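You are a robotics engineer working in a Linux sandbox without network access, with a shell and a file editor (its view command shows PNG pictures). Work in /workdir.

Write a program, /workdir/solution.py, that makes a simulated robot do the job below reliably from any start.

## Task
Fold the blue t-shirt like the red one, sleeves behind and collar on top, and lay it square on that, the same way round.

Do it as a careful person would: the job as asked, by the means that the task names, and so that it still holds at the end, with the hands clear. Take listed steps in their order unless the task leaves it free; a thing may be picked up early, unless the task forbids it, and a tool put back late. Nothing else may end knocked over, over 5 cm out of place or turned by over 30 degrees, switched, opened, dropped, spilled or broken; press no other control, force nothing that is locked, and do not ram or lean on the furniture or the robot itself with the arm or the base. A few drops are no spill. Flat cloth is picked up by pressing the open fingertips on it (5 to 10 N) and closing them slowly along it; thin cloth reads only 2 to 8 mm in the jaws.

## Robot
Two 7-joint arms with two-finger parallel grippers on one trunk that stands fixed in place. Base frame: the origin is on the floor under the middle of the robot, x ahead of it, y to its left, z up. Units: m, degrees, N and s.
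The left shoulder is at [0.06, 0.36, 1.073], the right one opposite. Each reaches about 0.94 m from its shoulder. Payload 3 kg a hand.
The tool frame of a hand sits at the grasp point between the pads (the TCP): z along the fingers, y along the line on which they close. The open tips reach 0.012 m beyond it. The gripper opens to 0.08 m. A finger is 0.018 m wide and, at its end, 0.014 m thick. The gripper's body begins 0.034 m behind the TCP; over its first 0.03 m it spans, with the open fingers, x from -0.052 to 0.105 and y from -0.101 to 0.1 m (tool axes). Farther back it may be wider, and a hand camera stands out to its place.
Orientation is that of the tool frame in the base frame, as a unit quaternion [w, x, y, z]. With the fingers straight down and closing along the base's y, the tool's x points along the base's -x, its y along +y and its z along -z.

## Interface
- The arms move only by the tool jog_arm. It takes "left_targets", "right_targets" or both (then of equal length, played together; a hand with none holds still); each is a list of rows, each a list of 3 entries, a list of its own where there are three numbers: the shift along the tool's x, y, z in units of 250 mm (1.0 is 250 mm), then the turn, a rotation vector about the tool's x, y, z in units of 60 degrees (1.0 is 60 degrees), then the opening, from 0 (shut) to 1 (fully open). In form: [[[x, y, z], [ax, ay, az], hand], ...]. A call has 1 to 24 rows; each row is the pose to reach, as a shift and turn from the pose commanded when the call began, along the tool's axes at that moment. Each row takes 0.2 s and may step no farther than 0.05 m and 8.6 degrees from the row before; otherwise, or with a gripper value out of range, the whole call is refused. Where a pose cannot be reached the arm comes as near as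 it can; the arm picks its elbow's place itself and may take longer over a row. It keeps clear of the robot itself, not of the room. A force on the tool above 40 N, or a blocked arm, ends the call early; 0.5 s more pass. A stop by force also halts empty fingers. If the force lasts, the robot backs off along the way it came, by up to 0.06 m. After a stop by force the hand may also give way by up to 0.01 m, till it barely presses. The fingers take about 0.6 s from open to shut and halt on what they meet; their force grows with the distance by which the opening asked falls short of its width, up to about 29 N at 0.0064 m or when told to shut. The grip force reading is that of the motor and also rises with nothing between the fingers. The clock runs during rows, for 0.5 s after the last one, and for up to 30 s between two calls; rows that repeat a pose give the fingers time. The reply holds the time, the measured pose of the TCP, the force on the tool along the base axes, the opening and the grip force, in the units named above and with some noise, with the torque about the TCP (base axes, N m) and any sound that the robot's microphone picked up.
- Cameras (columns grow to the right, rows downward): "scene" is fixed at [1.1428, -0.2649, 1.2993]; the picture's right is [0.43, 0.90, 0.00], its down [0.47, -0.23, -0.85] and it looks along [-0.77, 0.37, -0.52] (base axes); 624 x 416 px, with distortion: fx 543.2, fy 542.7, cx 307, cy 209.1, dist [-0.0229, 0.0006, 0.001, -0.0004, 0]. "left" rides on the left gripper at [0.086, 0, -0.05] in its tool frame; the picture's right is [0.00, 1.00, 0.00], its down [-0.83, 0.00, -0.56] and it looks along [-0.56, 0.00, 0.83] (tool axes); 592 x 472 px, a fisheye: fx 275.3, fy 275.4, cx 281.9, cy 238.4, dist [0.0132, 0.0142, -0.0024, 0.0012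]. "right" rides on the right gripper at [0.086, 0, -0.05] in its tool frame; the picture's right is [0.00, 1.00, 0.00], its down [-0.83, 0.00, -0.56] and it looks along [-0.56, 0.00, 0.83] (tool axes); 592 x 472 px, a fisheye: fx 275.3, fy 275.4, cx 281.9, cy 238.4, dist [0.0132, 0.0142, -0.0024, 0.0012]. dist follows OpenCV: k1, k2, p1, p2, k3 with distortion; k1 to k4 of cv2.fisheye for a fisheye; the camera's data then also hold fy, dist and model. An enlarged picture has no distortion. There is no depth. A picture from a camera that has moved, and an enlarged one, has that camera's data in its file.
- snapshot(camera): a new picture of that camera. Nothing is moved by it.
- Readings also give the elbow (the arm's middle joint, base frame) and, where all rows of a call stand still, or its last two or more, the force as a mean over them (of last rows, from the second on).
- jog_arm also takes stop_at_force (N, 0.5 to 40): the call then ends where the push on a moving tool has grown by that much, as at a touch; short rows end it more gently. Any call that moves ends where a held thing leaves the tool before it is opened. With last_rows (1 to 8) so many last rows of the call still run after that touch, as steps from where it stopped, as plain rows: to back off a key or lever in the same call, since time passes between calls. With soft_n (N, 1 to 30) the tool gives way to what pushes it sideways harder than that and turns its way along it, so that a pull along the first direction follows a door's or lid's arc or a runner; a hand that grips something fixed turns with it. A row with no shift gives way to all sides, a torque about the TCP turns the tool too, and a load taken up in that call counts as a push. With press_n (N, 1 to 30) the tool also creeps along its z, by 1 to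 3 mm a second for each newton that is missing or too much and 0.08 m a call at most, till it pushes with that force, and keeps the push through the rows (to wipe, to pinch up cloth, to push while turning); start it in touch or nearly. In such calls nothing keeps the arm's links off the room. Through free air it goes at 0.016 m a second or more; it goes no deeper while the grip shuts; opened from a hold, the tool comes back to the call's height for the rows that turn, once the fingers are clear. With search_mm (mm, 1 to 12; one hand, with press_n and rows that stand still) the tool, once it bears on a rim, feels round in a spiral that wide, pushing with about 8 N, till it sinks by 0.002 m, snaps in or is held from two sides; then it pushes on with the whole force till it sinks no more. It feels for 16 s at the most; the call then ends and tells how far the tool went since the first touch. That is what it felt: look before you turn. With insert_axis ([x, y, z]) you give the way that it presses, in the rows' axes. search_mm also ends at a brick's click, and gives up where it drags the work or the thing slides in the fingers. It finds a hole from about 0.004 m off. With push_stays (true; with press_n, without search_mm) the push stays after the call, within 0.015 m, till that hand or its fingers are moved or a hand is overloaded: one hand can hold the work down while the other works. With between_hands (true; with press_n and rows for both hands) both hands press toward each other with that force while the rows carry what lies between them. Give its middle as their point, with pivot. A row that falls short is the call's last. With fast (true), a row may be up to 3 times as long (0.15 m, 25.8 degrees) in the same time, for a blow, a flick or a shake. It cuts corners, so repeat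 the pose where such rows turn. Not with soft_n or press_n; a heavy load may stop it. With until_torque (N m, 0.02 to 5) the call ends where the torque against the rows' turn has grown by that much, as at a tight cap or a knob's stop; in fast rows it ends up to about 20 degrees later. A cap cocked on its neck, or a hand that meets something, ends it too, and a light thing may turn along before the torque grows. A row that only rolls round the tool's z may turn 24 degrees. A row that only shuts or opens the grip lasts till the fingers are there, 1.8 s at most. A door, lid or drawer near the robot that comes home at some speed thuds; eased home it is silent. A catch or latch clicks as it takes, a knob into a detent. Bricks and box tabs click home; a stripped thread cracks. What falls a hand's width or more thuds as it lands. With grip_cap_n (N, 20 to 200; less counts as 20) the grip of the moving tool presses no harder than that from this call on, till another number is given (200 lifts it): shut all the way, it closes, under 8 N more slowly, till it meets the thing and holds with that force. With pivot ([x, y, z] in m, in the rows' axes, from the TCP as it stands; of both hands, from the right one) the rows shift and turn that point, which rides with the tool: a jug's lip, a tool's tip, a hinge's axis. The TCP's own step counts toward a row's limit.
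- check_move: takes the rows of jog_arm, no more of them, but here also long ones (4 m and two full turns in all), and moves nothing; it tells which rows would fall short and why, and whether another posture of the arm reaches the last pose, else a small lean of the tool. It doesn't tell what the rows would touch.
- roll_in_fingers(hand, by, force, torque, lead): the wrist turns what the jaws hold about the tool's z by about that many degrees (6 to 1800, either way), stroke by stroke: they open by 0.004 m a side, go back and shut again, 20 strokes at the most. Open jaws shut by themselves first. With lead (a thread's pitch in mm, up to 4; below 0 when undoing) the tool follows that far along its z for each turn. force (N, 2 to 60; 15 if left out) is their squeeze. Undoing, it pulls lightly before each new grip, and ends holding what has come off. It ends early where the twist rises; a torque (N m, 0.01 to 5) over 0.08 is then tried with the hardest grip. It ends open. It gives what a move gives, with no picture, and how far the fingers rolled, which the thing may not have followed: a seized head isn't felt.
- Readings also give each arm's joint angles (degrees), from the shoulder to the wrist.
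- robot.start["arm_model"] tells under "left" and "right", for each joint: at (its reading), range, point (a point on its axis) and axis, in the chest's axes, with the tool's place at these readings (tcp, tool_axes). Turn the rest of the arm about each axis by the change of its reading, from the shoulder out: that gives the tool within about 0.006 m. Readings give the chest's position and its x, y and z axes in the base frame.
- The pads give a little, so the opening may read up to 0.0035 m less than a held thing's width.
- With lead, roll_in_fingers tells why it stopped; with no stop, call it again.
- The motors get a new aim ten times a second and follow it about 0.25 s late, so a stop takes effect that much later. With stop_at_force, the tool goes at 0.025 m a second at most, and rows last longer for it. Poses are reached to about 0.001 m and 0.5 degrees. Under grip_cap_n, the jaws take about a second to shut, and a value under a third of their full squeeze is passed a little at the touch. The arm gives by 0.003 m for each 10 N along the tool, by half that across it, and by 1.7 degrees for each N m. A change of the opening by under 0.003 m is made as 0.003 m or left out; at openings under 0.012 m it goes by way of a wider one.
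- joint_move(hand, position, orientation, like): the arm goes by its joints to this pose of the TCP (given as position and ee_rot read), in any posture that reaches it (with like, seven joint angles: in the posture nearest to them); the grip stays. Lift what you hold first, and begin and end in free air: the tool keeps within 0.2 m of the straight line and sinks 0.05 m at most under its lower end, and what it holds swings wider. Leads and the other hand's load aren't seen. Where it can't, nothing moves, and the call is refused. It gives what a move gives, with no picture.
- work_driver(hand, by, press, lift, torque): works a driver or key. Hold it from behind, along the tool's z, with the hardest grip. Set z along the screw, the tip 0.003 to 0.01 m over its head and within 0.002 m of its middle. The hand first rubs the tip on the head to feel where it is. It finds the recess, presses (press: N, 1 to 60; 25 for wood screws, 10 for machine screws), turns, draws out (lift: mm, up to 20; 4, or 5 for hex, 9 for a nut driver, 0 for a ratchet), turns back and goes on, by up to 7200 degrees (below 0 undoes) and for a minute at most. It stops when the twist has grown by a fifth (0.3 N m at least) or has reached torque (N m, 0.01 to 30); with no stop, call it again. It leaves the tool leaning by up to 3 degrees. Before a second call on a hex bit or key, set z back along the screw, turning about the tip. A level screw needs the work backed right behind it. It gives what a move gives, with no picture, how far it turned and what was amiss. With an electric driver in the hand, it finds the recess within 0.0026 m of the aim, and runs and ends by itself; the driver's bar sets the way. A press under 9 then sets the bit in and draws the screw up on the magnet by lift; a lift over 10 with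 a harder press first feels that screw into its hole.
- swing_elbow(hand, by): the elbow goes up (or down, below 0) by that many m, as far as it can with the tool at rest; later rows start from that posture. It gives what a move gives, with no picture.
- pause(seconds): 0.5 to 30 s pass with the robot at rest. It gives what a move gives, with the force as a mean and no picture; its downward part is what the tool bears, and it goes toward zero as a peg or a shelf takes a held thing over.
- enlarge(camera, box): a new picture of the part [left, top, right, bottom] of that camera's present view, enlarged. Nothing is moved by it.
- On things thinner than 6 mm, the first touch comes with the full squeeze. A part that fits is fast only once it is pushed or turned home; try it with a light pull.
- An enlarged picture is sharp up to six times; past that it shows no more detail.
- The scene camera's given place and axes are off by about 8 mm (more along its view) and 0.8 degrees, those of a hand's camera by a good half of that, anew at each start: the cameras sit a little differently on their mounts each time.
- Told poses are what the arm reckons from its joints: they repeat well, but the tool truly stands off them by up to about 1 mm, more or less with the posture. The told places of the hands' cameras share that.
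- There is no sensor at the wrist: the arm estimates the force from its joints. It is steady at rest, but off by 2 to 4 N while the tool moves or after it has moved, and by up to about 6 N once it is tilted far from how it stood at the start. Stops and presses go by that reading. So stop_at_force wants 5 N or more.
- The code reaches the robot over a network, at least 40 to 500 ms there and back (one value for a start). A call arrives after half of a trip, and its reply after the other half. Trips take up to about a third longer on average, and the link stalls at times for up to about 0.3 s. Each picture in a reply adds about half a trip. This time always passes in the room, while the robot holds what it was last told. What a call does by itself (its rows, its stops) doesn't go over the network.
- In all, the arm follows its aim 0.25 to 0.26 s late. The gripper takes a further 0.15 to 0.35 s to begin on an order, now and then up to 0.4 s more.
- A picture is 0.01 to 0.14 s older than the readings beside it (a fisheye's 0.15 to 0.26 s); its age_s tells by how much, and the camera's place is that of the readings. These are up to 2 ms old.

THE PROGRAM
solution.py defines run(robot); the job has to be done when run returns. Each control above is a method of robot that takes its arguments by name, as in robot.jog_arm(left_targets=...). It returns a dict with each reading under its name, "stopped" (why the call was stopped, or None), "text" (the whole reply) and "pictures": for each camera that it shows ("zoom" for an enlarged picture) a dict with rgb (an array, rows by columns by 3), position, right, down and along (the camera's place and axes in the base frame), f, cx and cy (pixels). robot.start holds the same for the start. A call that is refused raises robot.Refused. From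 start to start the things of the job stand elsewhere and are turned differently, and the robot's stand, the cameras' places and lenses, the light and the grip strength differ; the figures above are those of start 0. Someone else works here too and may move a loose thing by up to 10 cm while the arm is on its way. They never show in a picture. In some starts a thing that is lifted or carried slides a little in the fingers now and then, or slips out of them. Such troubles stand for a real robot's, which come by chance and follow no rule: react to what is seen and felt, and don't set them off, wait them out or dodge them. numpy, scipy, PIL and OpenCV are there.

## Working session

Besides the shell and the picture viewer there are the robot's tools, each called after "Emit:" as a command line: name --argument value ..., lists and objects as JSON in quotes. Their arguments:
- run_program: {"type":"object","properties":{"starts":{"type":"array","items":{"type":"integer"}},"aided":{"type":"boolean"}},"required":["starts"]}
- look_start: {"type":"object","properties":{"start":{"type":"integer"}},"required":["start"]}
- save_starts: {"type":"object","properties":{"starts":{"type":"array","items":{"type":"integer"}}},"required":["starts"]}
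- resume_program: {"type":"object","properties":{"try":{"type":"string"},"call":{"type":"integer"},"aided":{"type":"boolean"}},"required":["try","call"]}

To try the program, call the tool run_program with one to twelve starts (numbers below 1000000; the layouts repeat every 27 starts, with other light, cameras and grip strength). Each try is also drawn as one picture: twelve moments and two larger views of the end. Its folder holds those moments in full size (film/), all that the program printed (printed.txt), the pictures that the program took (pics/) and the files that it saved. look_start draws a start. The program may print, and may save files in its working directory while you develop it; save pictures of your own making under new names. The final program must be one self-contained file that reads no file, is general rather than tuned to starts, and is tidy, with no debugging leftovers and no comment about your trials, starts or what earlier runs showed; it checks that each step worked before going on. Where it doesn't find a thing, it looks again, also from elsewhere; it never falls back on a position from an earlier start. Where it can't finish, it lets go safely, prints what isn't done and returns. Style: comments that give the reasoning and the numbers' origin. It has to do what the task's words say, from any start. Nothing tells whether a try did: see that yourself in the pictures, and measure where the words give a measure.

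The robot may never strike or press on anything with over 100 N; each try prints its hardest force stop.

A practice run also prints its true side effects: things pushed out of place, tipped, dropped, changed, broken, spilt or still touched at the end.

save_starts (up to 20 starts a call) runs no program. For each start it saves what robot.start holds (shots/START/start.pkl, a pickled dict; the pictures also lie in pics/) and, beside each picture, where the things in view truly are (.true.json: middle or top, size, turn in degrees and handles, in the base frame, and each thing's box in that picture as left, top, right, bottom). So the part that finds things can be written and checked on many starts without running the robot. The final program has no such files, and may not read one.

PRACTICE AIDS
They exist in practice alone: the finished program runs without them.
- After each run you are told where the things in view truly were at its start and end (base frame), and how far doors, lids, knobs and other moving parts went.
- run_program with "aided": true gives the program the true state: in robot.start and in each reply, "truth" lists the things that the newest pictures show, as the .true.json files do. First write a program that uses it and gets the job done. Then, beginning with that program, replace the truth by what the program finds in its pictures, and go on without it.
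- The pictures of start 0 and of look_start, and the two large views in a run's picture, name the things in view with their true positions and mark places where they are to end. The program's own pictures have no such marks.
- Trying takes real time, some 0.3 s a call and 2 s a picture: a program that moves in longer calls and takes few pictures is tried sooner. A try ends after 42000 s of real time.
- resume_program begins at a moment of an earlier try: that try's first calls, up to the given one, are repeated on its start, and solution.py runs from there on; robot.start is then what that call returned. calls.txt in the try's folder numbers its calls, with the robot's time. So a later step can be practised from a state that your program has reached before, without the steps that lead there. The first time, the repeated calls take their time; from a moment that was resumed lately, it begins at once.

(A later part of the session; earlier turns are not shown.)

```bash
cd /workdir && cat lg.sh; sed -n 15,60p fold.py; grep -n "" runs/045_start937/log.txt | sed -n '135,245p' | sed 's/ e\[[^]]*\]//g' | cut -c1-230
```

```text
#!/bin/bash
# lg.sh run start [from] [to]
sed -n "${3:-1},${4:-999}p" runs/$1_start$2*/log.txt | sed 's/ e\[[^]]*\]//g; s/spread>//; s/take_other_cuff/toc/; s/look_at_tips/lat/; s/>picture//; s/>move//; s/, /,/g' | cut -c1-${W:-220}
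from collections import namedtuple
from contextlib import suppress
from itertools import combinations, product

import cv2
import numpy as np
from scipy.ndimage import gaussian_filter, maximum_filter
from scipy.optimize import least_squares
from scipy.signal import find_peaks
from scipy.spatial.transform import Rotation

HANDS = ('left', 'right')
OTHER = {'left': 'right', 'right': 'left'}
SIGN = {'left': 1, 'right': -1}
SHOULDER = {h: np.array([0.06, 0.36 * SIGN[h], 1.073]) for h in HANDS}
TIP = 0.012            # the finger tips reach this far beyond the TCP
UP = np.array([0.0, 0.0, 1.0])

# The shirt, measured lying flat.
BODY = 0.315           # width
LENGTH = 0.229         # from the collar to a fold half way down
CUFF = 0.092           # length of a sleeve's open end
SPAN = 0.48            # between the sleeves' tips
DISC = 0.077           # diameter of the orange print on the centre line of the front
CREASE = 0.05          # half way from collar to hem lies this far below the print's middle
NECK = 0.104           # the collar's seam dips to this far above the print's middle
LAYER = 0.005          # one layer holds the pressing tips this far off the table


class Failed(Exception):
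    """A step did not do what it should; the message says what."""


class FaceDown(Failed):
    """The shirt lies flat, but shows its back."""


class Moved(Failed):
    """The shirt is no longer where it was seen; a new look is enough."""


# ---------------------------------------------------------------- plane geometry

def unit(angle):
    return np.array([np.cos(np.radians(angle)), np.sin(np.radians(angle))])

135:135 [1710] t=271.9 stack>take>press>stay n4 l[0.395, -0.328, 0.748] F9.7 w0.0521 r[0.55, -0.368, 0.748] F8.1 w0.0518 
136:136 [1747] t=273.4 stack>take>press>stay n4 l[0.395, -0.328, 0.748] F9.7 w0.0521 r[0.55, -0.367, 0.747] F9.7 w0.0518 
137:137 [1948] t=280.4 stack>take>stay n2 l[0.396, -0.329, 0.748] F10.5 w0.0072 r[0.551, -0.367, 0.747] F10.2 w0.0079 
138:138 [2059] t=285.2 stack>carry_and_lay>move n20 l[0.443, -0.12, 1.13] F-1.5 w0.007 r[0.61, -0.101, 1.132] F2.2 w0.0077 
139:   139 pics/168_left.png stack>picture [[0.617, -0.091, 1.07], [0.587, -0.076, 0.879], [0.542, -0.139, 0.805], [0.548, -0.079, 0.998]] [0.637, -0.094, 1.042] 0.1 1.141
140:   140 pics/169_right.png stack>picture [[0.617, -0.091, 1.07], [0.585, -0.07, 0.88], [0.541, -0.136, 0.805], [0.548, -0.079, 0.998]] [0.637, -0.093, 1.042] 0.1 1.141
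141:141 [2130] t=288.8 stack>move n9 l[0.466, -0.268, 0.956] F0.4 w0.007 r[0.634, -0.247, 0.957] F3.8 w0.0077 
142:142 [2206] t=291.5 stack>move n10 l[0.438, -0.086, 0.796] F1.0 w0.007 r[0.605, -0.063, 0.793] F8.5 w0.0053 
143:143 [2264] t=293.7 stack>release>stay n1 l[0.437, -0.086, 0.796] F-0.1 w0.0278 r[0.605, -0.063, 0.794] F1.3 w0.0283 
144:144 [2285] t=294.7 stack>release>raise_elbows n0 l[0.437, -0.086, 0.796] F-0.1 w0.0278 r[0.605, -0.063, 0.795] F1.3 w0.0283 
145:145 [2307] t=295.7 stack>release>raise_elbows n0 l[0.437, -0.086, 0.796] F-0.1 w0.0278 r[0.605, -0.063, 0.795] F1.3 w0.0283 
146:146 [2333] t=297.2 stack>release>move n3 l[0.405, -0.064, 0.908] F-1.2 w0.0278 r[0.633, -0.042, 0.907] F1.4 w0.0283 
147:Mishap in the step "g": INJECTED stack.
148:147 [2334] t=298.5 put_down>stay n1 l[0.405, -0.065, 0.908] F-1.5 w0.0398 r[0.633, -0.042, 0.907] F1.4 w0.0403 
149:148 [2336] t=302.6 put_down>part_arms>move n9F l[0.362, 0.571, 1.088] F0.1 w0.0799 r[0.633, -0.042, 0.907] F3.1 w0.0403 
150:149 [2337] t=304.2 put_down>part_arms>raise_elbows n0 l[0.362, 0.572, 1.089] F0.4 w0.0799 r[0.633, -0.042, 0.907] F1.9 w0.0403 
151:150 [2340] t=307.3 put_down>part_arms>move n12F l[0.362, 0.572, 1.089] F0.8 w0.0799 r[0.362, -0.572, 1.092] F1.9 w0.0799 
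152:151 [2340] t=308.3 put_down>part_arms>raise_elbows n0 l[0.362, 0.572, 1.089] F0.8 w0.0799 r[0.363, -0.571, 1.092] F3.3 w0.0799 
153:152 [2342] t=310.5 spread>take_cuff>find_shirt>look>travel>move n7F l[0.362, 0.572, 1.09] F1.4 w0.0799 r[0.6, -0.121, 1.138] F3.1 w0.0799 
154:153 [2343] t=311.8 spread>take_cuff>find_shirt>look>pause n0 l[0.363, 0.572, 1.09] F1.2 w0.0799 r[0.602, -0.122, 1.136] F1.7 w0.0799 
155:   154 pics/185_right.png spread>take_cuff>find_shirt>look>picture [[0.62, -0.113, 0.773], [0.588, -0.132, 0.773], [0.538, -0.133, 0.773], [0.57, -0.186, 0.788]] [0.644, -0.14, 0.773] 0.27 0.813
156:155 [2347] t=316.2 spread>take_cuff>take>travel>move n9F l[0.633, -0.032, 0.951] F1.9 w0.048 r[0.363, -0.572, 1.092] F2.0 w0.0799 
157:156 [2349] t=319.6 spread>take_cuff>take>travel>move n9 l[0.612, -0.075, 0.909] F1.9 w0.048 r[0.363, -0.572, 1.091] F2.3 w0.0799 
158:157 [2350] t=321.3 spread>take_cuff>take>raise_elbows n0 l[0.611, -0.074, 0.91] F0.3 w0.048 r[0.362, -0.572, 1.091] F1.4 w0.0799 
159:158 [2352] t=324.0 spread>take_cuff>take>move n10 l[0.612, -0.076, 0.834] F1.8 w0.048 r[0.362, -0.572, 1.091] F2.2 w0.0799 
160:159 [2353] t=325.5 spread>take_cuff>take>press>stay n4 l[0.612, -0.076, 0.824] F1.3 w0.048 r[0.362, -0.572, 1.091] F2.1 w0.0799 
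161:160 [2354] t=327.0 spread>take_cuff>take>press>stay n4 l[0.612, -0.076, 0.812] F1.3 w0.048 r[0.362, -0.572, 1.091] F2.2 w0.0799 
162:161 [2375] t=328.6 spread>take_cuff>take>press>stay n4 l[0.612, -0.075, 0.802] F1.6 w0.048 r[0.362, -0.572, 1.091] F2.2 w0.0799 
163:162 [2406] t=330.1 spread>take_cuff>take>press>stay n4 l[0.612, -0.076, 0.794] F4.0 w0.048 r[0.362, -0.572, 1.091] F2.1 w0.0799 
164:163 [2443] t=331.6 spread>take_cuff>take>press>stay n4 l[0.612, -0.076, 0.792] F9.5 w0.048 r[0.362, -0.572, 1.091] F2.1 w0.0799 
165:164 [2671] t=338.5 spread>take_cuff>take>stay n2 l[0.613, -0.077, 0.792] F9.9 w0.007 r[0.362, -0.572, 1.091] F1.9 w0.0799 
166:165 [2791] t=343.5 spread>hang>move n21 l[0.49, 0.098, 1.417] F0.1 w0.0036 r[0.362, -0.572, 1.09] F3.0 w0.0799 
167:166 [2850] t=346.5 spread>take_hanging_tip>reach_out>unwind n0 l[0.49, 0.098, 1.417] F1.0 w0.0036 r[0.679, -0.421, 1.06] F2.3 w0.0799 
168:167 [2899] t=349.1 spread>take_hanging_tip>look_at_tips>move n8F l[0.49, 0.099, 1.418] F0.9 w0.0036 r[0.501, -0.212, 0.937] F2.6 w0.0799 
169:   168 pics/201_right.png spread>take_hanging_tip>look_at_tips>picture [[0.521, 0.115, 1.366], [0.53, 0.152, 1.172], [0.539, 0.09, 1.114], [0.507, 0.141, 1.27]] [0.526, 0.107, 1.366] 0.12 1.423
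170:169 [2922] t=350.3 spread>take_hanging_tip>look_at_tips>move n1F l[0.492, 0.099, 1.416] F0.0 w0.0036 r[0.436, -0.208, 0.937] F1.4 w0.0799 
171:   170 pics/203_right.png spread>take_hanging_tip>look_at_tips>picture [[0.52, 0.114, 1.367], [0.53, 0.15, 1.173], [0.539, 0.092, 1.115], [0.509, 0.142, 1.272]] [0.524, 0.107, 1.368] 0.11 1.424
172:171 [2957] t=352.1 spread>take_hanging_tip>look_at_tips>move n2F l[0.491, 0.099, 1.417] F0.0 w0.0036 r[0.565, -0.202, 0.937] F2.8 w0.0799 
173:   172 pics/205_right.png spread>take_hanging_tip>look_at_tips>picture [[0.521, 0.116, 1.366], [0.529, 0.151, 1.172], [0.538, 0.092, 1.114], [0.508, 0.142, 1.271]] [0.525, 0.108, 1.366] 0.11 1.423
174:173 [2993] t=354.1 spread>take_hanging_tip>look_at_tips>move n1F l[0.49, 0.098, 1.417] F0.5 w0.0036 r[0.626, -0.18, 0.938] F1.9 w0.0799 
175:   174 pics/207_right.png spread>take_hanging_tip>look_at_tips>picture [[0.521, 0.115, 1.366], [0.53, 0.151, 1.172], [0.539, 0.09, 1.114], [0.507, 0.142, 1.271]] [0.526, 0.107, 1.367] 0.12 1.423
176:175 [3030] t=356.4 spread>take_hanging_tip>move n6 l[0.491, 0.098, 1.416] F0.5 w0.0036 r[0.51, -0.101, 1.113] F1.6 w0.0799 
177:176 [3057] t=358.2 spread>take_hanging_tip>move n5 l[0.49, 0.098, 1.417] F1.2 w0.0036 r[0.488, 0.029, 1.115] F2.8 w0.0799 
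178:177 [3084] t=359.7 spread>take_hanging_tip>stay n1 l[0.49, 0.099, 1.417] F1.0 w0.0036 r[0.488, 0.029, 1.115] F2.6 w0.0014 
179:178 [3115] t=361.6 spread>take_hanging_tip>stay n1 l[0.49, 0.099, 1.417] F1.0 w0.0036 r[0.488, 0.029, 1.115] F2.7 w0.0799 
180:179 [3149] t=363.7 spread>take_hanging_tip>move n3 l[0.491, 0.098, 1.416] F0.4 w0.0036 r[0.51, -0.099, 1.114] F2.8 w0.0799 
181:180 [3173] t=365.4 spread>take_hanging_tip>look_at_tips>move n4F l[0.491, 0.098, 1.416] F0.6 w0.0036 r[0.5, -0.212, 0.936] F3.6 w0.0799 
182:   181 pics/215_right.png spread>take_hanging_tip>look_at_tips>picture [[0.521, 0.115, 1.366], [0.53, 0.151, 1.172], [0.537, 0.09, 1.114], [0.508, 0.142, 1.271]] [0.526, 0.107, 1.366] 0.12 1.423
183:182 [3195] t=366.7 spread>take_hanging_tip>look_at_tips>move n1F l[0.49, 0.099, 1.417] F-0.1 w0.0036 r[0.435, -0.207, 0.937] F1.1 w0.0799 
184:   183 pics/217_right.png spread>take_hanging_tip>look_at_tips>picture [[0.521, 0.116, 1.366], [0.529, 0.153, 1.172], [0.536, 0.09, 1.113], [0.506, 0.142, 1.27]] [0.526, 0.107, 1.366] 0.12 1.423
185:184 [3220] t=368.4 spread>take_hanging_tip>look_at_tips>move n2F l[0.49, 0.099, 1.417] F0.3 w0.0036 r[0.566, -0.202, 0.937] F3.6 w0.0799 
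186:   185 pics/219_right.png spread>take_hanging_tip>look_at_tips>picture [[0.52, 0.115, 1.366], [0.528, 0.153, 1.173], [0.537, 0.093, 1.114], [0.507, 0.143, 1.271]] [0.525, 0.107, 1.366] 0.11 1.423
187:186 [3245] t=369.8 spread>take_hanging_tip>look_at_tips>move n1F l[0.49, 0.098, 1.417] F0.2 w0.0036 r[0.626, -0.18, 0.937] F3.1 w0.0799 
188:   187 pics/221_right.png spread>take_hanging_tip>look_at_tips>picture [[0.521, 0.115, 1.366], [0.528, 0.152, 1.172], [0.537, 0.091, 1.114], [0.507, 0.143, 1.271]] [0.525, 0.107, 1.366] 0.11 1.423
189:188 [3281] t=372.5 spread>take_hanging_tip>move n4 l[0.49, 0.099, 1.417] F0.2 w0.0036 r[0.529, -0.139, 1.08] F0.5 w0.0799 
190:189 [3312] t=375.0 spread>take_hanging_tip>move n5 l[0.49, 0.098, 1.417] F0.0 w0.0036 r[0.506, -0.008, 1.08] F3.5 w0.0799 
191:190 [3332] t=376.8 spread>take_hanging_tip>stay n1 l[0.49, 0.098, 1.417] F0.0 w0.0036 r[0.506, -0.008, 1.08] F3.6 w0.0 
192:191 [3349] t=378.3 spread>take_hanging_tip>stay n1 l[0.49, 0.098, 1.417] F0.0 w0.0036 r[0.506, -0.008, 1.08] F3.6 w0.0797 
193:192 [3366] t=379.6 spread>take_hanging_tip>move n3 l[0.49, 0.099, 1.417] F1.0 w0.0036 r[0.528, -0.136, 1.08] F3.2 w0.0797 
194:193 [3382] t=381.0 spread>take_hanging_tip>look_at_tips>move n3F l[0.49, 0.098, 1.417] F0.1 w0.0036 r[0.5, -0.212, 0.936] F2.7 w0.0797 
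195:   194 pics/229_right.png spread>take_hanging_tip>look_at_tips>picture [[0.521, 0.115, 1.366], [0.529, 0.152, 1.172], [0.537, 0.09, 1.113], [0.507, 0.142, 1.27]] [0.526, 0.107, 1.366] 0.12 1.423
196:195 [3399] t=382.2 spread>take_hanging_tip>look_at_tips>move n1F l[0.492, 0.098, 1.416] F-0.1 w0.0036 r[0.437, -0.207, 0.936] F2.6 w0.0797 
197:   196 pics/231_right.png spread>take_hanging_tip>look_at_tips>picture [[0.521, 0.115, 1.367], [0.529, 0.151, 1.172], [0.537, 0.092, 1.114], [0.508, 0.143, 1.272]] [0.525, 0.108, 1.367] 0.11 1.424
198:197 [3418] t=383.7 spread>take_hanging_tip>look_at_tips>move n2F l[0.491, 0.099, 1.417] F0.3 w0.0036 r[0.565, -0.202, 0.938] F2.5 w0.0797 
199:   198 pics/233_right.png spread>take_hanging_tip>look_at_tips>picture [[0.521, 0.115, 1.366], [0.53, 0.154, 1.173], [0.538, 0.092, 1.114], [0.507, 0.143, 1.271]] [0.526, 0.107, 1.366] 0.12 1.423
200:199 [3440] t=385.2 spread>take_hanging_tip>look_at_tips>move n1F l[0.49, 0.099, 1.417] F0.5 w0.0036 r[0.626, -0.181, 0.936] F3.0 w0.0797 
201:   200 pics/235_right.png spread>take_hanging_tip>look_at_tips>picture [[0.521, 0.115, 1.367], [0.527, 0.153, 1.173], [0.537, 0.093, 1.114], [0.507, 0.143, 1.271]] [0.526, 0.107, 1.367] 0.11 1.424
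202:201 [3472] t=388.1 spread>take_hanging_tip>move n5 l[0.49, 0.098, 1.417] F0.1 w0.0036 r[0.528, -0.131, 1.086] F1.8 w0.0797 
203:202 [3487] t=389.8 spread>take_hanging_tip>move n5 l[0.49, 0.098, 1.417] F0.2 w0.0036 r[0.506, -0.001, 1.085] F2.4 w0.0797 
204:203 [3501] t=391.5 spread>take_hanging_tip>stay n1 l[0.49, 0.098, 1.417] F0.2 w0.0036 r[0.506, -0.001, 1.085] F2.2 w0.0 
205:204 [3514] t=393.0 spread>take_hanging_tip>stay n1 l[0.49, 0.098, 1.417] F0.2 w0.0036 r[0.506, -0.001, 1.085] F2.1 w0.0797 
206:205 [3527] t=394.5 spread>take_hanging_tip>move n3 l[0.49, 0.098, 1.417] F0.7 w0.0036 r[0.528, -0.131, 1.086] F4.3 w0.0797 
207:Mishap in the step "spread": no tip of the hanging shirt was caught.
208:206 [3535] t=395.5 put_down>stay n1 l[0.49, 0.098, 1.417] F0.6 w0.0036 r[0.528, -0.13, 1.086] F4.2 w0.0797 
209:207 [3554] t=397.9 put_down>travel>move n8F l[0.49, 0.098, 1.417] F-0.7 w0.0036 r[0.361, -0.572, 1.09] F1.2 w0.0797 
210:208 [3560] t=398.9 put_down>raise_elbows n0 l[0.49, 0.098, 1.417] F-0.4 w0.0036 r[0.361, -0.572, 1.09] F1.6 w0.0797 
211:209 [3568] t=400.2 put_down>raise_elbows n0 l[0.49, 0.098, 1.417] F-0.1 w0.0036 r[0.362, -0.572, 1.09] F2.5 w0.0797 
212:210 [3593] t=403.1 put_down>move n11 l[0.425, -0.043, 1.25] F1.0 w0.0036 r[0.362, -0.572, 1.09] F3.2 w0.0797 
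213:211 [3639] t=407.3 put_down>move n17 l[0.299, 0.096, 0.79] F2.3 w0.0036 r[0.362, -0.572, 1.09] F1.9 w0.0797 
214:212 [3656] t=408.6 put_down>stay n1 l[0.299, 0.096, 0.79] F2.3 w0.0396 r[0.362, -0.572, 1.09] F1.8 w0.0797 
215:213 [3667] t=409.7 put_down>part_arms>move n1 l[0.299, 0.096, 0.79] F2.4 w0.0396 r[0.363, -0.572, 1.09] F1.5 w0.0797 
216:214 [3677] t=410.7 put_down>part_arms>raise_elbows n0 l[0.299, 0.096, 0.79] F2.4 w0.0396 r[0.363, -0.572, 1.09] F1.6 w0.0797 
217:215 [3703] t=413.2 put_down>part_arms>move n9F l[0.361, 0.571, 1.09] F1.1 w0.0794 r[0.363, -0.572, 1.09] F1.2 w0.0797 
218:216 [3710] t=414.3 put_down>part_arms>raise_elbows n0 l[0.361, 0.572, 1.09] F1.0 w0.0794 r[0.363, -0.572, 1.09] F1.0 w0.0797 
219:217 [3735] t=417.4 spread>take_cuff>find_shirt>look>travel>move n8F l[0.423, -0.041, 1.136] F2.6 w0.0794 r[0.363, -0.571, 1.09] F2.6 w0.0797 
220:218 [3746] t=418.6 spread>take_cuff>find_shirt>look>pause n0 l[0.423, -0.041, 1.136] F2.5 w0.0794 r[0.363, -0.571, 1.09] F2.6 w0.0797 
221:   219 pics/255_left.png spread>take_cuff>find_shirt>look>picture [[0.23, 0.006, 0.008], [0.212, 0.157, 0.01], [0.135, 0.146, 0.049], [0.338, 0.008, 0.001]] [0.238, -0.046, 0.016] 0.29 0.074
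222:   220 pics/256_scene.png spread>take_cuff>find_shirt>search>picture [[0.23, 0.006, 0.008], [0.212, 0.157, 0.01], [0.135, 0.146, 0.049], [0.338, 0.008, 0.001]] [0.238, -0.046, 0.016] 0.29 0.074
223:   221 pics/257_left.png spread>take_cuff>find_shirt>search>picture [[0.23, 0.006, 0.008], [0.212, 0.157, 0.01], [0.135, 0.146, 0.049], [0.338, 0.008, 0.001]] [0.238, -0.046, 0.016] 0.29 0.074
224:   222 pics/258_right.png spread>take_cuff>find_shirt>search>picture [[0.23, 0.006, 0.008], [0.212, 0.157, 0.01], [0.135, 0.146, 0.049], [0.338, 0.008, 0.001]] [0.238, -0.046, 0.016] 0.29 0.074
225:223 [3782] t=422.8 spread>take_cuff>find_shirt>search>move n5F l[0.45, 0.221, 1.25] F0.4 w0.0794 r[0.451, -0.222, 1.252] F3.0 w0.0797 
226:   224 pics/260_scene.png spread>take_cuff>find_shirt>search>picture [[0.23, 0.006, 0.008], [0.212, 0.157, 0.01], [0.135, 0.146, 0.049], [0.338, 0.008, 0.001]] [0.238, -0.046, 0.016] 0.29 0.074
227:   225 pics/261_left.png spread>take_cuff>find_shirt>search>picture [[0.23, 0.006, 0.008], [0.212, 0.157, 0.01], [0.135, 0.146, 0.049], [0.338, 0.008, 0.001]] [0.238, -0.046, 0.016] 0.29 0.074
228:   226 pics/262_right.png spread>take_cuff>find_shirt>search>picture [[0.23, 0.006, 0.008], [0.212, 0.157, 0.01], [0.135, 0.146, 0.049], [0.338, 0.008, 0.001]] [0.238, -0.046, 0.016] 0.29 0.074
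229:227 [3806] t=425.6 spread>take_cuff>find_shirt>search>move n4F l[0.449, -0.08, 1.251] F1.0 w0.0794 r[0.447, -0.52, 1.251] F3.7 w0.0797 
230:   228 pics/264_scene.png spread>take_cuff>find_shirt>search>picture [[0.23, 0.006, 0.008], [0.212, 0.157, 0.01], [0.135, 0.146, 0.049], [0.338, 0.008, 0.001]] [0.238, -0.046, 0.016] 0.29 0.074
231:   229 pics/265_left.png spread>take_cuff>find_shirt>search>picture [[0.23, 0.006, 0.008], [0.212, 0.157, 0.01], [0.135, 0.146, 0.049], [0.338, 0.008, 0.001]] [0.238, -0.046, 0.016] 0.29 0.074
232:   230 pics/266_right.png spread>take_cuff>find_shirt>search>picture [[0.23, 0.006, 0.008], [0.212, 0.157, 0.01], [0.135, 0.146, 0.049], [0.338, 0.008, 0.001]] [0.238, -0.046, 0.016] 0.29 0.074
233:231 [3848] t=430.1 spread>take_cuff>find_shirt>search>move n8F l[0.452, 0.517, 1.247] F1.1 w0.0794 r[0.451, 0.079, 1.245] F1.4 w0.0797 
234:   232 pics/268_scene.png spread>take_cuff>find_shirt>search>picture [[0.23, 0.006, 0.008], [0.212, 0.157, 0.01], [0.135, 0.146, 0.049], [0.338, 0.008, 0.001]] [0.238, -0.046, 0.016] 0.29 0.074
235:   233 pics/269_left.png spread>take_cuff>find_shirt>search>picture [[0.23, 0.006, 0.008], [0.212, 0.157, 0.01], [0.135, 0.146, 0.049], [0.338, 0.008, 0.001]] [0.238, -0.046, 0.016] 0.29 0.074
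236:   234 pics/270_right.png spread>take_cuff>find_shirt>search>picture [[0.23, 0.006, 0.008], [0.212, 0.157, 0.01], [0.135, 0.146, 0.049], [0.338, 0.008, 0.001]] [0.238, -0.046, 0.016] 0.29 0.074
237:Mishap in the step "spread": the blue shirt was not found.
238:235 [3873] t=433.0 put_down>stay n1 l[0.451, 0.519, 1.247] F1.9 w0.0794 r[0.451, 0.08, 1.245] F1.4 w0.0797 
239:236 [3882] t=434.3 put_down>part_arms>move n3F l[0.362, 0.572, 1.09] F0.9 w0.0794 r[0.451, 0.08, 1.245] F2.5 w0.0797 
240:237 [3890] t=435.3 put_down>part_arms>raise_elbows n0 l[0.362, 0.572, 1.09] F0.6 w0.0794 r[0.451, 0.08, 1.245] F2.3 w0.0797 
241:238 [3916] t=439.0 put_down>part_arms>move n9F l[0.362, 0.572, 1.09] F0.8 w0.0794 r[0.364, -0.572, 1.092] F1.6 w0.0797 
242:239 [3924] t=440.0 put_down>part_arms>raise_elbows n0 l[0.362, 0.572, 1.09] F0.8 w0.0794 r[0.365, -0.572, 1.093] F1.8 w0.0797 
243:Not done: the blue shirt does not lie neatly folded on the red one.
```

View /workdir/runs/045_start937/film.png

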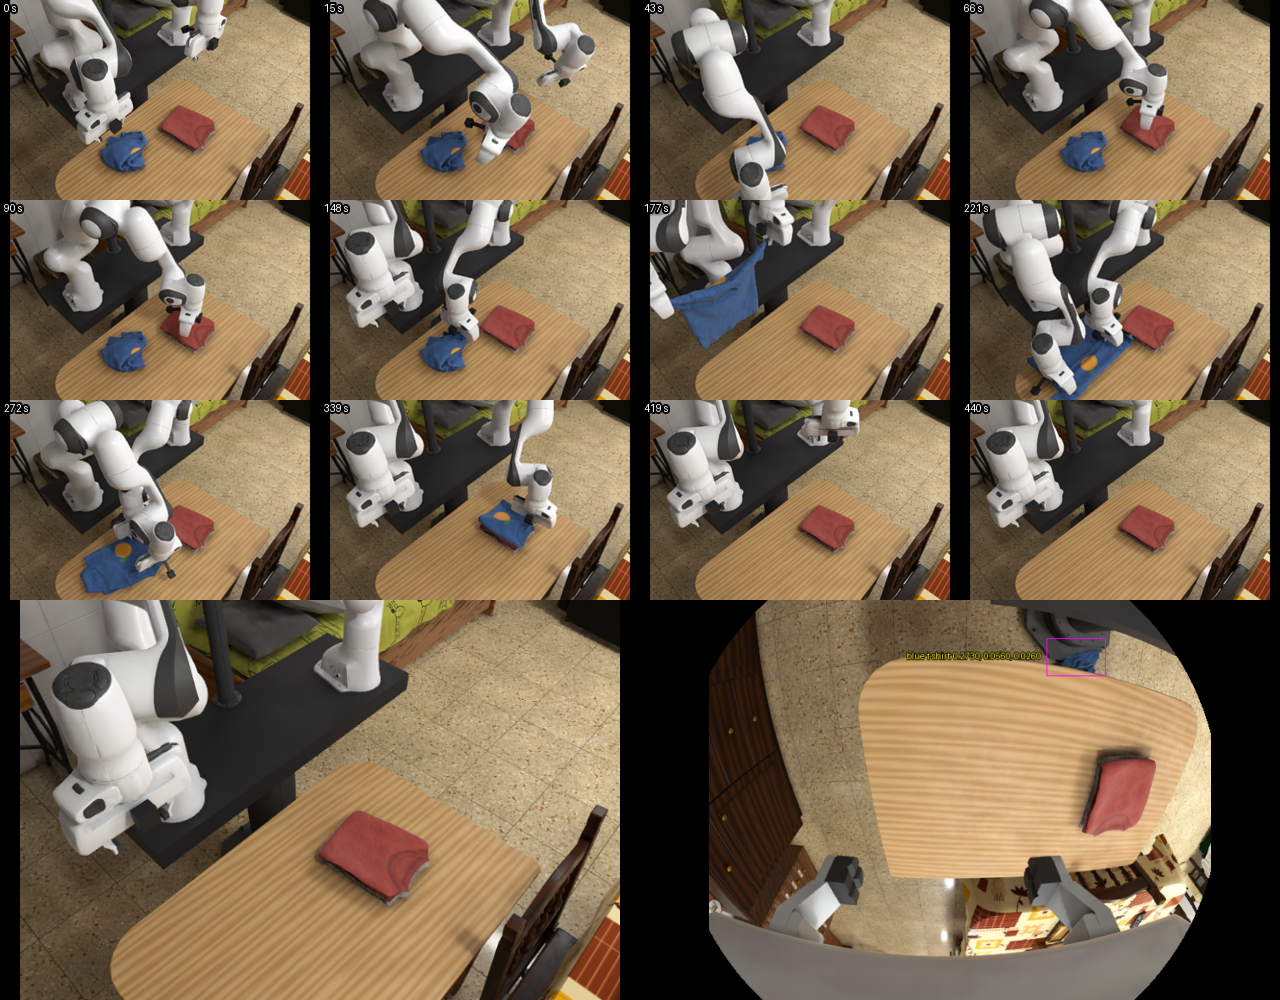

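```bash
cd /workdir && grep -n "def bare_spot" -A22 fold.py; grep -n "class Table\|class Rect\|class Slab\|def outside" -A14 fold.py | head -60; cat src/d_plan.py
```

```text
1028:def bare_spot(table, things, hands=HANDS):
1029-    """A place on the table, in easy reach, well clear of its edges and of the things."""
1030-    grid = np.stack(np.meshgrid(*[np.arange(-h, h, 0.02) for h in table.half]), -1).reshape(-1, 2)
1031-    xy = table.frame.world(grid)
1032-    room = np.min([-table.outside(xy, 0.08), -table.past_far_side(xy) - 0.1]
1033-                  + [np.linalg.norm(xy - t, axis=1) - 0.13 for t in things], 0)
1034-    reach = np.min([np.linalg.norm(xy - SHOULDER[h][:2], axis=1) for h in hands], 0)
1035-    return xy[np.argmax(np.minimum(room, 0.15) - np.maximum(np.abs(reach - 0.55) - 0.17, 0) - 0.01 * reach)]
1036-
1037-
1038-def patch(back, front, half_width):
1039-    """Points on the outline of a stretch of the shirt, no more than 0.06 apart."""
1040-    return [(a, y) for a in np.linspace(back, front, 5) for y in np.linspace(-half_width, half_width, 9)
1041-            if a in (back, front) or abs(y) == half_width]
1042-
1043-
1044-# ---------------------------------------------------------------- the job
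1045-
1046-HELD = 0.001           # empty jaws read 0, the mere edge of a single layer 0.0018
1047-ONE_PART = 0.002       # one sleeve or corner, held firmly, reads 0.0022 to 0.0038
1048-TWO_PARTS = 0.0042     # two parts of the shirt read 0.0044 and more
1049-AJAR = 0.014           # a pinch of cloth is thinner than this: wider jaws were stopped on their way
1050-FULL_DROP = 0.465      # held by a sleeve or a corner of the hem, the shirt hangs longer than this
90:class Slab(namedtuple('Slab', 'frame half top')):
91-    """A level rectangle: the table top or the top of the pile."""
92-
93:    def outside(self, xy, corner=0.0):
94-        """Distance from the outline (its corners rounded by a radius), below zero within it."""
95-        d = np.abs(self.frame.local(xy)) - self.half + corner
96-        return np.linalg.norm(np.maximum(d, 0), axis=-1) + np.minimum(d.max(-1), 0) - corner
97-
98-    def past_far_side(self, xy):
99-        """Distance beyond the long side across from the robot, where a chair may stand against it."""
100-        k = self.half.argmin()
101-        return -np.sign(self.frame.local(np.zeros(2))[k]) * self.frame.local(xy)[..., k] - self.half[k]
102-
103-
104-# ---------------------------------------------------------------- pictures
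105-
106-def project(pic, points):
107-    """Pixel columns and rows of points, and whether the camera has them in free view."""

# ---------------------------------------------------------------- planning

# A stroke lays held cloth down. Its rows: how far the hands are from their last place, along the way
# in which the cloth is to lie; the TCP's height; how far the finger tips are tilted that way.
# Spreading: the hem hangs beyond the table's edge and the body is drawn up over it, or else the
# hem is set down first and the rest is drawn out of it.
SPREAD_OVER_EDGE = [(-0.25, 0.40, 0), (-0.26, 0.18, 0), (-0.24, 0.14, 0), (-0.13, 0.09, 15), (0, 0.07, 25),
                    (0, 0.047, 25)]
SPREAD_ON_TOP = [(-0.28, 0.40, 0), (-0.28, 0.24, 0), (-0.25, 0.20, 0), (-0.13, 0.10, 15), (0, 0.07, 25),
                 (0, 0.047, 25)]
# Halving: collar and hem hang 0.22 below the hands, touch down together, and the hands go back by as much.
HALVE = [(0.24, 0.29, 30), (0.235, 0.222, 30), (0.075, 0.087, 25), (0, 0.027, 25)]
# Stacking: the far sleeve touches down, the hands lay the far side out to the pile's far edge, then
# turn back over it. Going a little past that edge makes up for the cloth that the bend takes up.
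STACK = [(0.038, 0.37, 0), (0.038, 0.335, 0), (0.128, 0.25, 0), (0.188, 0.19, 0), (0.158, 0.155, 10),
         (0.068, 0.075, 30), (0, 0.024, 30)]
HALF_HOLD = 0.137      # for halving, the hands are this far from the centre line: 0.02 within the seams
SIDE_HOLD = 0.094      # for stacking, this far: half the pile's width
PARCEL = 0.025         # thickness of the folded shirt
CHAIR = 0.22           # a chair's back may rise this far over the table
SLANT = 28             # pushing the pile: keeps the gripper's body off the parcel; flatter tips ride up and jam
FEASIBLE = 3.0         # the cost above which a pose is taken to be out of reach

LEANS, TILTS = (a.ravel() for a in np.meshgrid([-28, -21, -14, -7, 0, 5, 10, 14], np.arange(-50, 51, 5)))
WRISTS = {h: orient(0, LEANS, SIGN[h] * TILTS) for h in HANDS}


def end_holds(length=LENGTH):
    """For stacking, the hands' distances from the fold: at both ends of the line that they lift.

    That line reaches 0.205, but the longer the collar's half, the shorter the hem's half below it.
    """
    return np.array([0.018, min(0.183, 0.42 - length)])


class Planner:
    """Chooses where on the table each stage is done, and the hands' poses for it."""

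    def __init__(self, table, pile):
        self.table, self.pile = table, pile

    def postures(self, hand, p, yaw, lean, tilt, pinch):
        """The 25 cheapest ways for a hand to be at p: costs, poses and balls."""
        pick = np.flatnonzero(TILTS == 0) if pinch else np.arange(len(TILTS))    # both tips must press
        rots = Rotation.from_euler('z', yaw, degrees=True).as_matrix() @ WRISTS[hand][pick]
        # The cloth hangs from the tips, so these keep their place if the hand is tilted otherwise than asked.
        swing = SIGN[hand] * TIP * (unit(tilt)[1] - unit(TILTS[pick])[1])
        places = p + swing[:, None] * at(unit(yaw + 90), 0)
        hull = places[:, None] + HULL @ rots.transpose(0, 2, 1)
        body, off_pile = HULL[:, 2] < 0, self.pile.outside(hull)
        ground = np.where(off_pile < np.where(body, 0.02, 0.009), self.pile.top + 0.004, self.table.top)
        if not pinch:                         # a body that comes down on the parcel drags it along
            ground += PARCEL * body * (off_pile < 0)
        lift = np.maximum(ground + 0.002 - hull[..., 2], 0).max(1)
        places += lift[:, None] * UP * (not pinch)
        stretch, balls = arm_shape(hand, places, rots)
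        off_shoulder = np.linalg.norm((balls - SHOULDER[OTHER[hand]])[..., :2], axis=-1) - BALL_RADII - SHOULDER_RADIUS
        low = hull[..., 2] < self.table.top + CHAIR
        cost = (np.hypot(LEANS[pick] - lean, TILTS[pick] - tilt) / 80 + lift / (0.002 if pinch else 0.06)
                + strain(hand, p, yaw, stretch) + crowding(off_shoulder.min(1))
                + 200 * (low * self.table.past_far_side(hull).clip(0)).max(1))
        best = np.argsort(cost)[:25]
        poses = [Pose(places[i], yaw, LEANS[pick[i]], SIGN[hand] * TILTS[pick[i]], 0.0) for i in best]
        return cost[best], poses, balls[best]

    def pair(self, ends, z, tilt=0.0, pinch=False):
        """Cost and poses for the hands at two points (left, right), facing each other.

        So turned, their jaws close across the line between them and their cameras are outside.
        """
        yaw, span = bearing(ends[0] - ends[1]), np.linalg.norm(ends[0] - ends[1])
        lean = 10 if span < 0.2 else 0        # leaning apart gives the wrists room
        (cl, pl, bl), (cr, pr, br) = (self.postures(h, at(end, z), yaw + 90 + 90 * SIGN[h], lean, tilt, pinch)
                                      for h, end in zip(HANDS, ends))
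        gaps = np.linalg.norm(bl[:, None, :, None] - br[None, :, None], axis=-1) - BALL_RADII - BALL_RADII[:, None]
        cost = cl[:, None] + cr + crowding(gaps.min((2, 3)) + 0.012 * pinch)     # at rest they need less room
        i, j = np.unravel_index(cost.argmin(), cost.shape)
        return cost[i, j], {'left': pl[i], 'right': pr[j]}

    def stroke(self, rows, ends, way, floor):
        """Worst cost and stations of a stroke that ends with the hands at two points."""
        sense = np.sign(way @ unit(bearing(ends[0] - ends[1]) - 90))
        pairs = [self.pair(ends + offset * way, floor + height, sense * tilt) for offset, height, tilt in rows]
        costs = [cost for cost, _ in pairs]
        return (max(costs) + costs[-1]) / 2, [station for _, station in pairs]

    def carry(self, start, goal, z):
        """Stations that take a held line from two points to two others, level and at its length."""
        angles = [wrap(bearing(e[0] - e[1]), 90) for e in (start, goal)]
        span = np.linalg.norm(goal[0] - goal[1])
        stations = []
        for f in np.linspace(0, 1, 3 + int(abs(angles[1] - angles[0]) / 25))[:-1]:
            half = unit(angles[0] + f * (angles[1] - angles[0])) * span / 2
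            stations.append(self.pair((1 - f) * start.mean(0) + f * goal.mean(0) + [half, -half], z)[1])
        return stations

    def spreading(self, frame, span):
        over_edge = (self.table.outside(frame.world([(-0.235, 0.16), (-0.235, -0.16)])) > 0).all()
        return self.stroke(SPREAD_OVER_EDGE if over_edge else SPREAD_ON_TOP,
                           frame.world([(0, span / 2), (0, -span / 2)]), unit(frame.angle), self.table.top)

    def halving(self, frame):
        ends = frame.world([(0.005, HALF_HOLD + 0.002), (0.005, -HALF_HOLD - 0.002)])
        return self.stroke(HALVE, ends, unit(frame.angle), self.table.top)

    def pinching(self, ends, layers=1):
        return self.pair(ends, self.table.top + TIP + layers * LAYER, pinch=True)

    def stacking(self, side, order, length=LENGTH):
        # Let go, the held edge comes to lie 0.017 beyond the hands.
        along = (end_holds(length) + np.array([-0.0015, 0.0015]) - length / 2 + 0.007)[::order]
        ends = self.pile.frame.world([(a, side * (SIDE_HOLD - 0.017)) for a in along])
        return self.stroke(STACK, ends, -side * unit(self.pile.frame.angle + 90), self.pile.top)

    def stacking_costs(self):
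        """For each choice of the held side (+1: the shirt's left in its frame) and of the hands' order."""
        return {(side, order): self.stacking(side, order)[0] for side in (1, -1) for order in (1, -1)}

    def slid(self, shift):
        return self.pile._replace(frame=self.pile.frame.moved(*shift))

    def pile_shift(self):
        """The slide (ahead, left, turn) that brings the pile within reach of both hands; mostly none."""
        def cost(shift):
            pile = self.slid(shift)
            there = Planner(self.table, pile)
            # Two ways to stack should be good: the doubled shirt may be out of reach for one.
            return (sorted(there.stacking_costs().values())[1] + abs(shift[1])
                    + there.pushing(there.shift_to(self.pile.frame.origin), SLANT)[0]
                    + 100 * max(self.table.outside(pile.frame.origin) + pile.half[0], 0))
        if min(self.stacking_costs().values()) < FEASIBLE:
            return np.zeros(3)
        # The tips' friction lets upright fingers push 9 degrees off square to the pile's side.
        inward = np.sign(self.pile.frame.local(np.zeros(2))[1])
        return min((np.r_[inward * way * unit(90 + skew), skew + turn] for way in np.arange(0.04, 0.29, 0.04)
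                    for skew in range(-12, 13, 3) for turn in (-9, 9)), key=cost)

    def shift_to(self, goal):
        """The slide that takes the pile to a spot beside it, with its side turned square to the way."""
        ahead, left = self.pile.frame.local(goal)
        skew = np.clip(bearing(np.sign(left) * np.array([left, -ahead])), -14, 14)
        return np.r_[left / unit(skew)[0] * unit(90 + skew), skew]

    def pushing(self, shift, slant):
        """Cost, hand and poses (clear of the pile, then at the end) to slide it with the open fingers.

        The tips stand either side of the line through the pile's middle, so that it lines up with them,
        and 5 mm over the table, to take its lowest shirt along.
        """
        sense, frame = np.sign(shift[1]), self.pile.frame
        way = unit(bearing(shift))
        places = [at(frame.world(s - way * (self.pile.half[1] + TIP)), self.table.top + TIP + 0.005)
                  for s in (-0.025 * way, shift[:2])]
        ways = []
        for hand, flip in product(HANDS, (-1,) if slant else (1, -1)):     # the camera must not dip
            yaw, lean = frame.angle + shift[2] + 90 * sense * flip, slant * flip
            cost = max(strain(hand, p, yaw, arm_shape(hand, p, orient(yaw, lean))[0])
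                       + abs(wrap(yaw - easy_yaw(hand, p))) / 300 for p in places)
            ways.append((cost, hand, [Pose(p, yaw, lean, 0, 1.0) for p in places]))
        return min(ways, key=lambda way: way[0])

    def side_hold(self, frame, stacking_costs, length=LENGTH):
        """The cheapest way to take the doubled shirt and stack it: cost, side, order, the two points."""
        ways = []
        for (side, order), cost in stacking_costs.items():
            if cost < min(stacking_costs.values()) + 1.5:
                ends = frame.world([(a, side * SIDE_HOLD) for a in end_holds(length)[::order]])
                ways.append((cost + self.pinching(ends, 2)[0], side, order, ends))
        return min(ways, key=lambda way: way[0])

    def search(self, rough, exact):
        """The best frame on the table: all are weighed roughly, the most promising exactly."""
        grid = [np.arange(-h, h, 0.015) for h in self.table.half]
        origins = self.table.frame.world(np.stack(np.meshgrid(*grid), -1).reshape(-1, 2))
        angles = [a for a in wrap(self.table.frame.angle + np.arange(0, 360, 7.5)) if abs(a) < 95]
        costs = np.array([rough(lambda points, a=a: origins[:, None] + Frame(0, a).world(points)) for a in angles])
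        lying, reaching = costs[:, 0], costs[:, 1]
        # Counting the rank within a heading keeps one heading's many near-equal places from crowding out the rest.
        promise = lying + reaching + 0.02 * (lying + reaching).argsort(1).argsort(1)
        found = []
        for n in np.argsort(promise, axis=None)[:400]:
            i, j = np.unravel_index(n, lying.shape)
            frame = Frame(origins[j], angles[i])
            found.append((lying[i, j] + exact(frame), frame))
        return min(found, key=lambda f: f[0])

    def hindrance(self, points, off_table, on_pile, shift=np.zeros(3)):
        """Cost of cloth at these points, by the metre that it lies off the table or in the pile's way."""
        room = np.min([self.slid(f * shift).outside(points) for f in ((0, 0.5, 1) if shift.any() else (0,))], 0)
        return (off_table * np.maximum(self.table.outside(points, corner=0.08) + 0.015, 0).max(1)
                + on_pile * np.maximum(0.02 - room, 0).max(1))

    def far_off(self, ends, easy):
        """Rough cost of the hands' (left, right) distance from their shoulders."""
        reach = np.linalg.norm(ends - [SHOULDER[h][:2] for h in HANDS], axis=-1)
        return (8 * np.maximum(reach - easy, 0) + 8 * np.maximum(0.38 - reach, 0)).sum(1)

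    def in_the_room(self, points):
        """Cost of hands that leave the table, except towards the robot: other furniture may be there."""
        out = self.table.outside(points)
        away = self.table.outside(1.1 * points) > out
        return (30 * np.maximum(out - 0.02, 0) * away + 30 * np.maximum(0.27 - points[..., 0], 0)).max(1)

    def place_to_spread(self):
        """Where the line between the sleeves' tips is to come down."""
        def rough(world):
            over = self.table.outside(world([(-0.235, 0.16), (-0.235, -0.16)]))
            lying = (self.hindrance(world(patch(-0.15, 0, 0.16)), 60, 60)
                     + self.hindrance(world(patch(-0.06, 0.01, 0.235)), 5, 10)
                     + self.hindrance(world(patch(-0.3, -0.15, 0.16)), 0, 10)
                     + 0.5 * (over.min(1) < 0) + 3 * np.ptp(np.maximum(over, -0.08), axis=1)
                     + 10 * np.maximum(over.max(1) - 0.05, 0)
                     + self.in_the_room(world(patch(-0.27, 0, 0.22))))
            return lying, (self.far_off(world([(0, 0.22), (0, -0.22)]), 0.8)
                           + self.far_off(world([(-0.27, 0.22), (-0.27, -0.22)]), 0.8)
                           + 2 * self.far_off(world([(-0.1, HALF_HOLD), (-0.1, -HALF_HOLD)]), 0.76))

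        def exact(frame):
            # The shirt comes to rest within about 0.02 of its place, and must be in reach there.
            return self.spreading(frame, 0.445)[0] + max(
                self.pinching(frame.world([(-0.09, s + HALF_HOLD), (-0.09, s - HALF_HOLD)]))[0]
                for s in (0.012, -0.012))
        return self.search(rough, exact)

    def place_to_halve(self, shift):
        """Where the middle of the fold is to come down, out of the way of a pile that is to be slid."""
        stacking_costs = Planner(self.table, self.slid(shift)).stacking_costs()

        def rough(world):
            # What lies between the lines to lift it by must be flat; sides and sleeves matter less.
            lying = (self.hindrance(world(patch(0, 0.23, 0.11)), 60, 60, shift)
                     + self.hindrance(world(patch(0, 0.22, 0.16)), 10, 25, shift)
                     + self.hindrance(world(patch(0.04, 0.25, 0.2)), 3, 10, shift))
            holds = [self.far_off(world([(a, side * SIDE_HOLD) for a in end_holds()[::order]]), 0.73) + cost
                     for (side, order), cost in stacking_costs.items()]
            return lying, self.far_off(world([(0.24, HALF_HOLD), (0.24, -HALF_HOLD)]), 0.8) + np.min(holds, 0)

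        def exact(frame):
            return (self.halving(frame)[0] + self.side_hold(frame.moved(0.01), stacking_costs)[0]
                    + abs(wrap(frame.angle - self.pile.frame.angle)) / 300)
        return self.search(rough, exact)


def bare_spot(table, things, hands=HANDS):
    """A place on the table, in easy reach, well clear of its edges and of the things."""
    grid = np.stack(np.meshgrid(*[np.arange(-h, h, 0.02) for h in table.half]), -1).reshape(-1, 2)
    xy = table.frame.world(grid)
    room = np.min([-table.outside(xy, 0.08), -table.past_far_side(xy) - 0.1]
                  + [np.linalg.norm(xy - t, axis=1) - 0.13 for t in things], 0)
    reach = np.min([np.linalg.norm(xy - SHOULDER[h][:2], axis=1) for h in hands], 0)
    return xy[np.argmax(np.minimum(room, 0.15) - np.maximum(np.abs(reach - 0.55) - 0.17, 0) - 0.01 * reach)]


def patch(back, front, half_width):
    """Points on the outline of a stretch of the shirt, no more than 0.06 apart."""
    return [(a, y) for a in np.linspace(back, front, 5) for y in np.linspace(-half_width, half_width, 9)
            if a in (back, front) or abs(y) == half_width]
```

```bash
cd /workdir && cat t52.py; cat mont.py | head -40; for k in 944 932; do echo == $k; grep -n "look>picture\|Mishap" runs/045_start$k/log.txt | grep -v look_at_pile | cut -c1-230; done
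```

```text
from dev import *
import sys
d=sys.argv[1]
C=[l.split() for l in open(d+'/calls.txt')]
pics=sorted(glob.glob(d+'/pics/*.png'),key=lambda f:(int(os.path.basename(f).split('_')[0]),f))
snaps=[i for i,c in enumerate(C) if c[3]=='snapshot']
off=len(pics)-len(snaps); ims=[]
for n,i in enumerate(snaps):
    if C[i-1][3]=='pause' and (i+1>=len(C) or C[i+1][3]!='snapshot'):
        a=cv2.imread(pics[n+off])[0:400,90:490].copy()
        if F.is_red(a[100:250,130:270,::-1]).mean()>0.5: continue
        cv2.putText(a,os.path.basename(pics[n+off])+' c'+C[i][0],(3,390),0,0.7,(0,255,255),2); ims.append(a)
print(len(ims)); mont.mont(ims,'tmp/a.jpg',7,280,280)
import cv2,numpy as np,sys,glob,os
def mont(files,out,cols=3,w=592,h=472):
    ims=[]
    for f in files:
        a=cv2.imread(f) if isinstance(f,str) else f
        s=min(w/a.shape[1],h/a.shape[0]); a=cv2.resize(a,None,fx=s,fy=s,interpolation=cv2.INTER_AREA if s<1 else cv2.INTER_CUBIC)
        c=np.zeros((h,w,3),'u1'); c[:a.shape[0],:a.shape[1]]=a[:h,:w]
        if isinstance(f,str): cv2.putText(c,f.split('/')[1][:12]+' '+os.path.basename(f)[:-4],(4,14),0,0.45,(0,255,255),1)
        ims.append(c)
    while len(ims)%cols: ims.append(ims[0]*0)
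    cv2.imwrite(out,np.vstack([np.hstack(ims[i:i+cols]) for i in range(0,len(ims),cols)]),[cv2.IMWRITE_JPEG_QUALITY,90])
if __name__=='__main__':
    cols,w,h=map(int,sys.argv[1:4])
    mont(sys.argv[4:],'tmp/a.jpg',cols,w,h)
== 944
41:   41 pics/049_left.png survey>look>picture [[0.64, -0.123, 0.733], [0.647, -0.062, 0.732], [0.719, -0.076, 0.731], [0.53, -0.041, 0.732]] [0.646, -0.011, 0.732] 0.22 0.795
54:   54 pics/066_right.png spread>take_cuff>find_shirt>look>picture [[0.64, -0.123, 0.733], [0.647, -0.062, 0.732], [0.719, -0.076, 0.731], [0.53, -0.041, 0.732]] [0.646, -0.011, 0.732] 0.22 0.795
88:   88 pics/108_right.png halve>look>picture [[0.459, -0.18, 0.656], [0.665, -0.388, 0.67], [0.868, -0.294, 0.738], [0.576, 0.086, 0.746]] [0.762, -0.06, 0.732] 0.68 0.766
114:   114 pics/138_right.png stack>look>picture [[0.597, -0.005, 0.732], [0.802, -0.23, 0.739], [0.802, -0.263, 0.736], [0.539, -0.023, 0.731]] [0.75, -0.066, 0.732] 0.56 0.772
115:Mishap in the step "g": the doubled shirt is askew (0.252 long, collar 0.000 off its middle).
123:   122 pics/147_right.png spread>take_cuff>find_shirt>look>picture [[0.597, -0.005, 0.732], [0.802, -0.23, 0.739], [0.802, -0.263, 0.736], [0.539, -0.023, 0.731]] [0.75, -0.066, 0.732] 0.56 0.772
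245:   244 pics/280_right.png halve>look>picture [[0.42, -0.131, 0.698], [0.641, -0.355, 0.679], [0.905, -0.238, 0.747], [0.551, 0.078, 0.731]] [0.667, -0.157, 0.736] 0.65 0.754
271:   270 pics/308_right.png stack>look>picture [[0.6, -0.006, 0.732], [0.804, -0.242, 0.731], [0.839, -0.281, 0.731], [0.541, -0.024, 0.731]] [0.758, -0.079, 0.732] 0.57 0.768
272:Mishap in the step "g": the doubled shirt is askew (0.252 long, collar 0.001 off its middle).
280:   278 pics/316_right.png spread>take_cuff>find_shirt>look>picture [[0.6, -0.006, 0.732], [0.804, -0.242, 0.731], [0.839, -0.281, 0.731], [0.541, -0.024, 0.731]] [0.758, -0.079, 0.732] 0.57 0.768
486:   484 pics/531_right.png halve>look>picture [[0.551, 0.081, 0.763], [0.759, -0.084, 0.759], [0.888, -0.282, 0.731], [0.549, -0.236, 0.733]] [0.813, -0.261, 0.732] 0.47 0.767
487:Mishap in the step "halve": the spread shirt does not lie flat.
== 932
37:   37 pics/044_left.png survey>look>picture [[0.66, -0.135, 0.733], [0.67, -0.074, 0.732], [0.742, -0.093, 0.731], [0.554, -0.047, 0.732]] [0.672, -0.023, 0.732] 0.22 0.795
48:   48 pics/059_right.png spread>take_cuff>find_shirt>look>picture [[0.66, -0.135, 0.733], [0.67, -0.074, 0.732], [0.742, -0.093, 0.731], [0.554, -0.047, 0.732]] [0.672, -0.023, 0.732] 0.22 0.795
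82:   82 pics/102_right.png halve>look>picture [[0.585, -0.263, 0.732], [0.899, -0.28, 0.741], [0.902, -0.228, 0.731], [0.566, 0.083, 0.731]] [0.679, -0.133, 0.732] 0.49 0.773
83:Mishap in the step "halve": the spread shirt does not lie flat.
91:   90 pics/111_right.png spread>take_cuff>find_shirt>look>picture [[0.585, -0.263, 0.732], [0.899, -0.28, 0.741], [0.902, -0.228, 0.731], [0.566, 0.083, 0.731]] [0.679, -0.133, 0.732] 0.49 0.773
94:   93 pics/115_right.png spread>take_cuff>find_shirt>look>picture [[0.585, -0.263, 0.732], [0.899, -0.28, 0.741], [0.902, -0.228, 0.731], [0.566, 0.083, 0.731]] [0.679, -0.133, 0.732] 0.49 0.773
128:   127 pics/154_right.png halve>look>picture [[0.451, -0.172, 0.653], [0.663, -0.383, 0.658], [0.889, -0.259, 0.731], [0.563, 0.081, 0.731]] [0.653, -0.154, 0.732] 0.62 0.754
154:   153 pics/183_right.png stack>look>picture [[0.596, 0.005, 0.732], [0.824, -0.201, 0.732], [0.788, -0.276, 0.731], [0.531, -0.014, 0.731]] [0.732, -0.079, 0.732] 0.52 0.764
176:Mishap in the step "g": INJECTED stack.
185:   183 pics/217_left.png spread>take_cuff>find_shirt>look>picture [[0.453, 0.231, 0.778], [0.465, 0.224, 0.773], [0.427, 0.168, 0.773], [0.472, 0.177, 0.784]] [0.486, 0.255, 0.774] 0.28 0.818
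324:   322 pics/365_right.png halve>look>picture [[0.549, 0.089, 0.736], [0.566, -0.177, 0.732], [0.919, -0.234, 0.758], [0.681, -0.235, 0.731]] [0.822, -0.251, 0.736] 0.41 0.771
325:Mishap in the step "halve": an edge of the shirt is missing.
```

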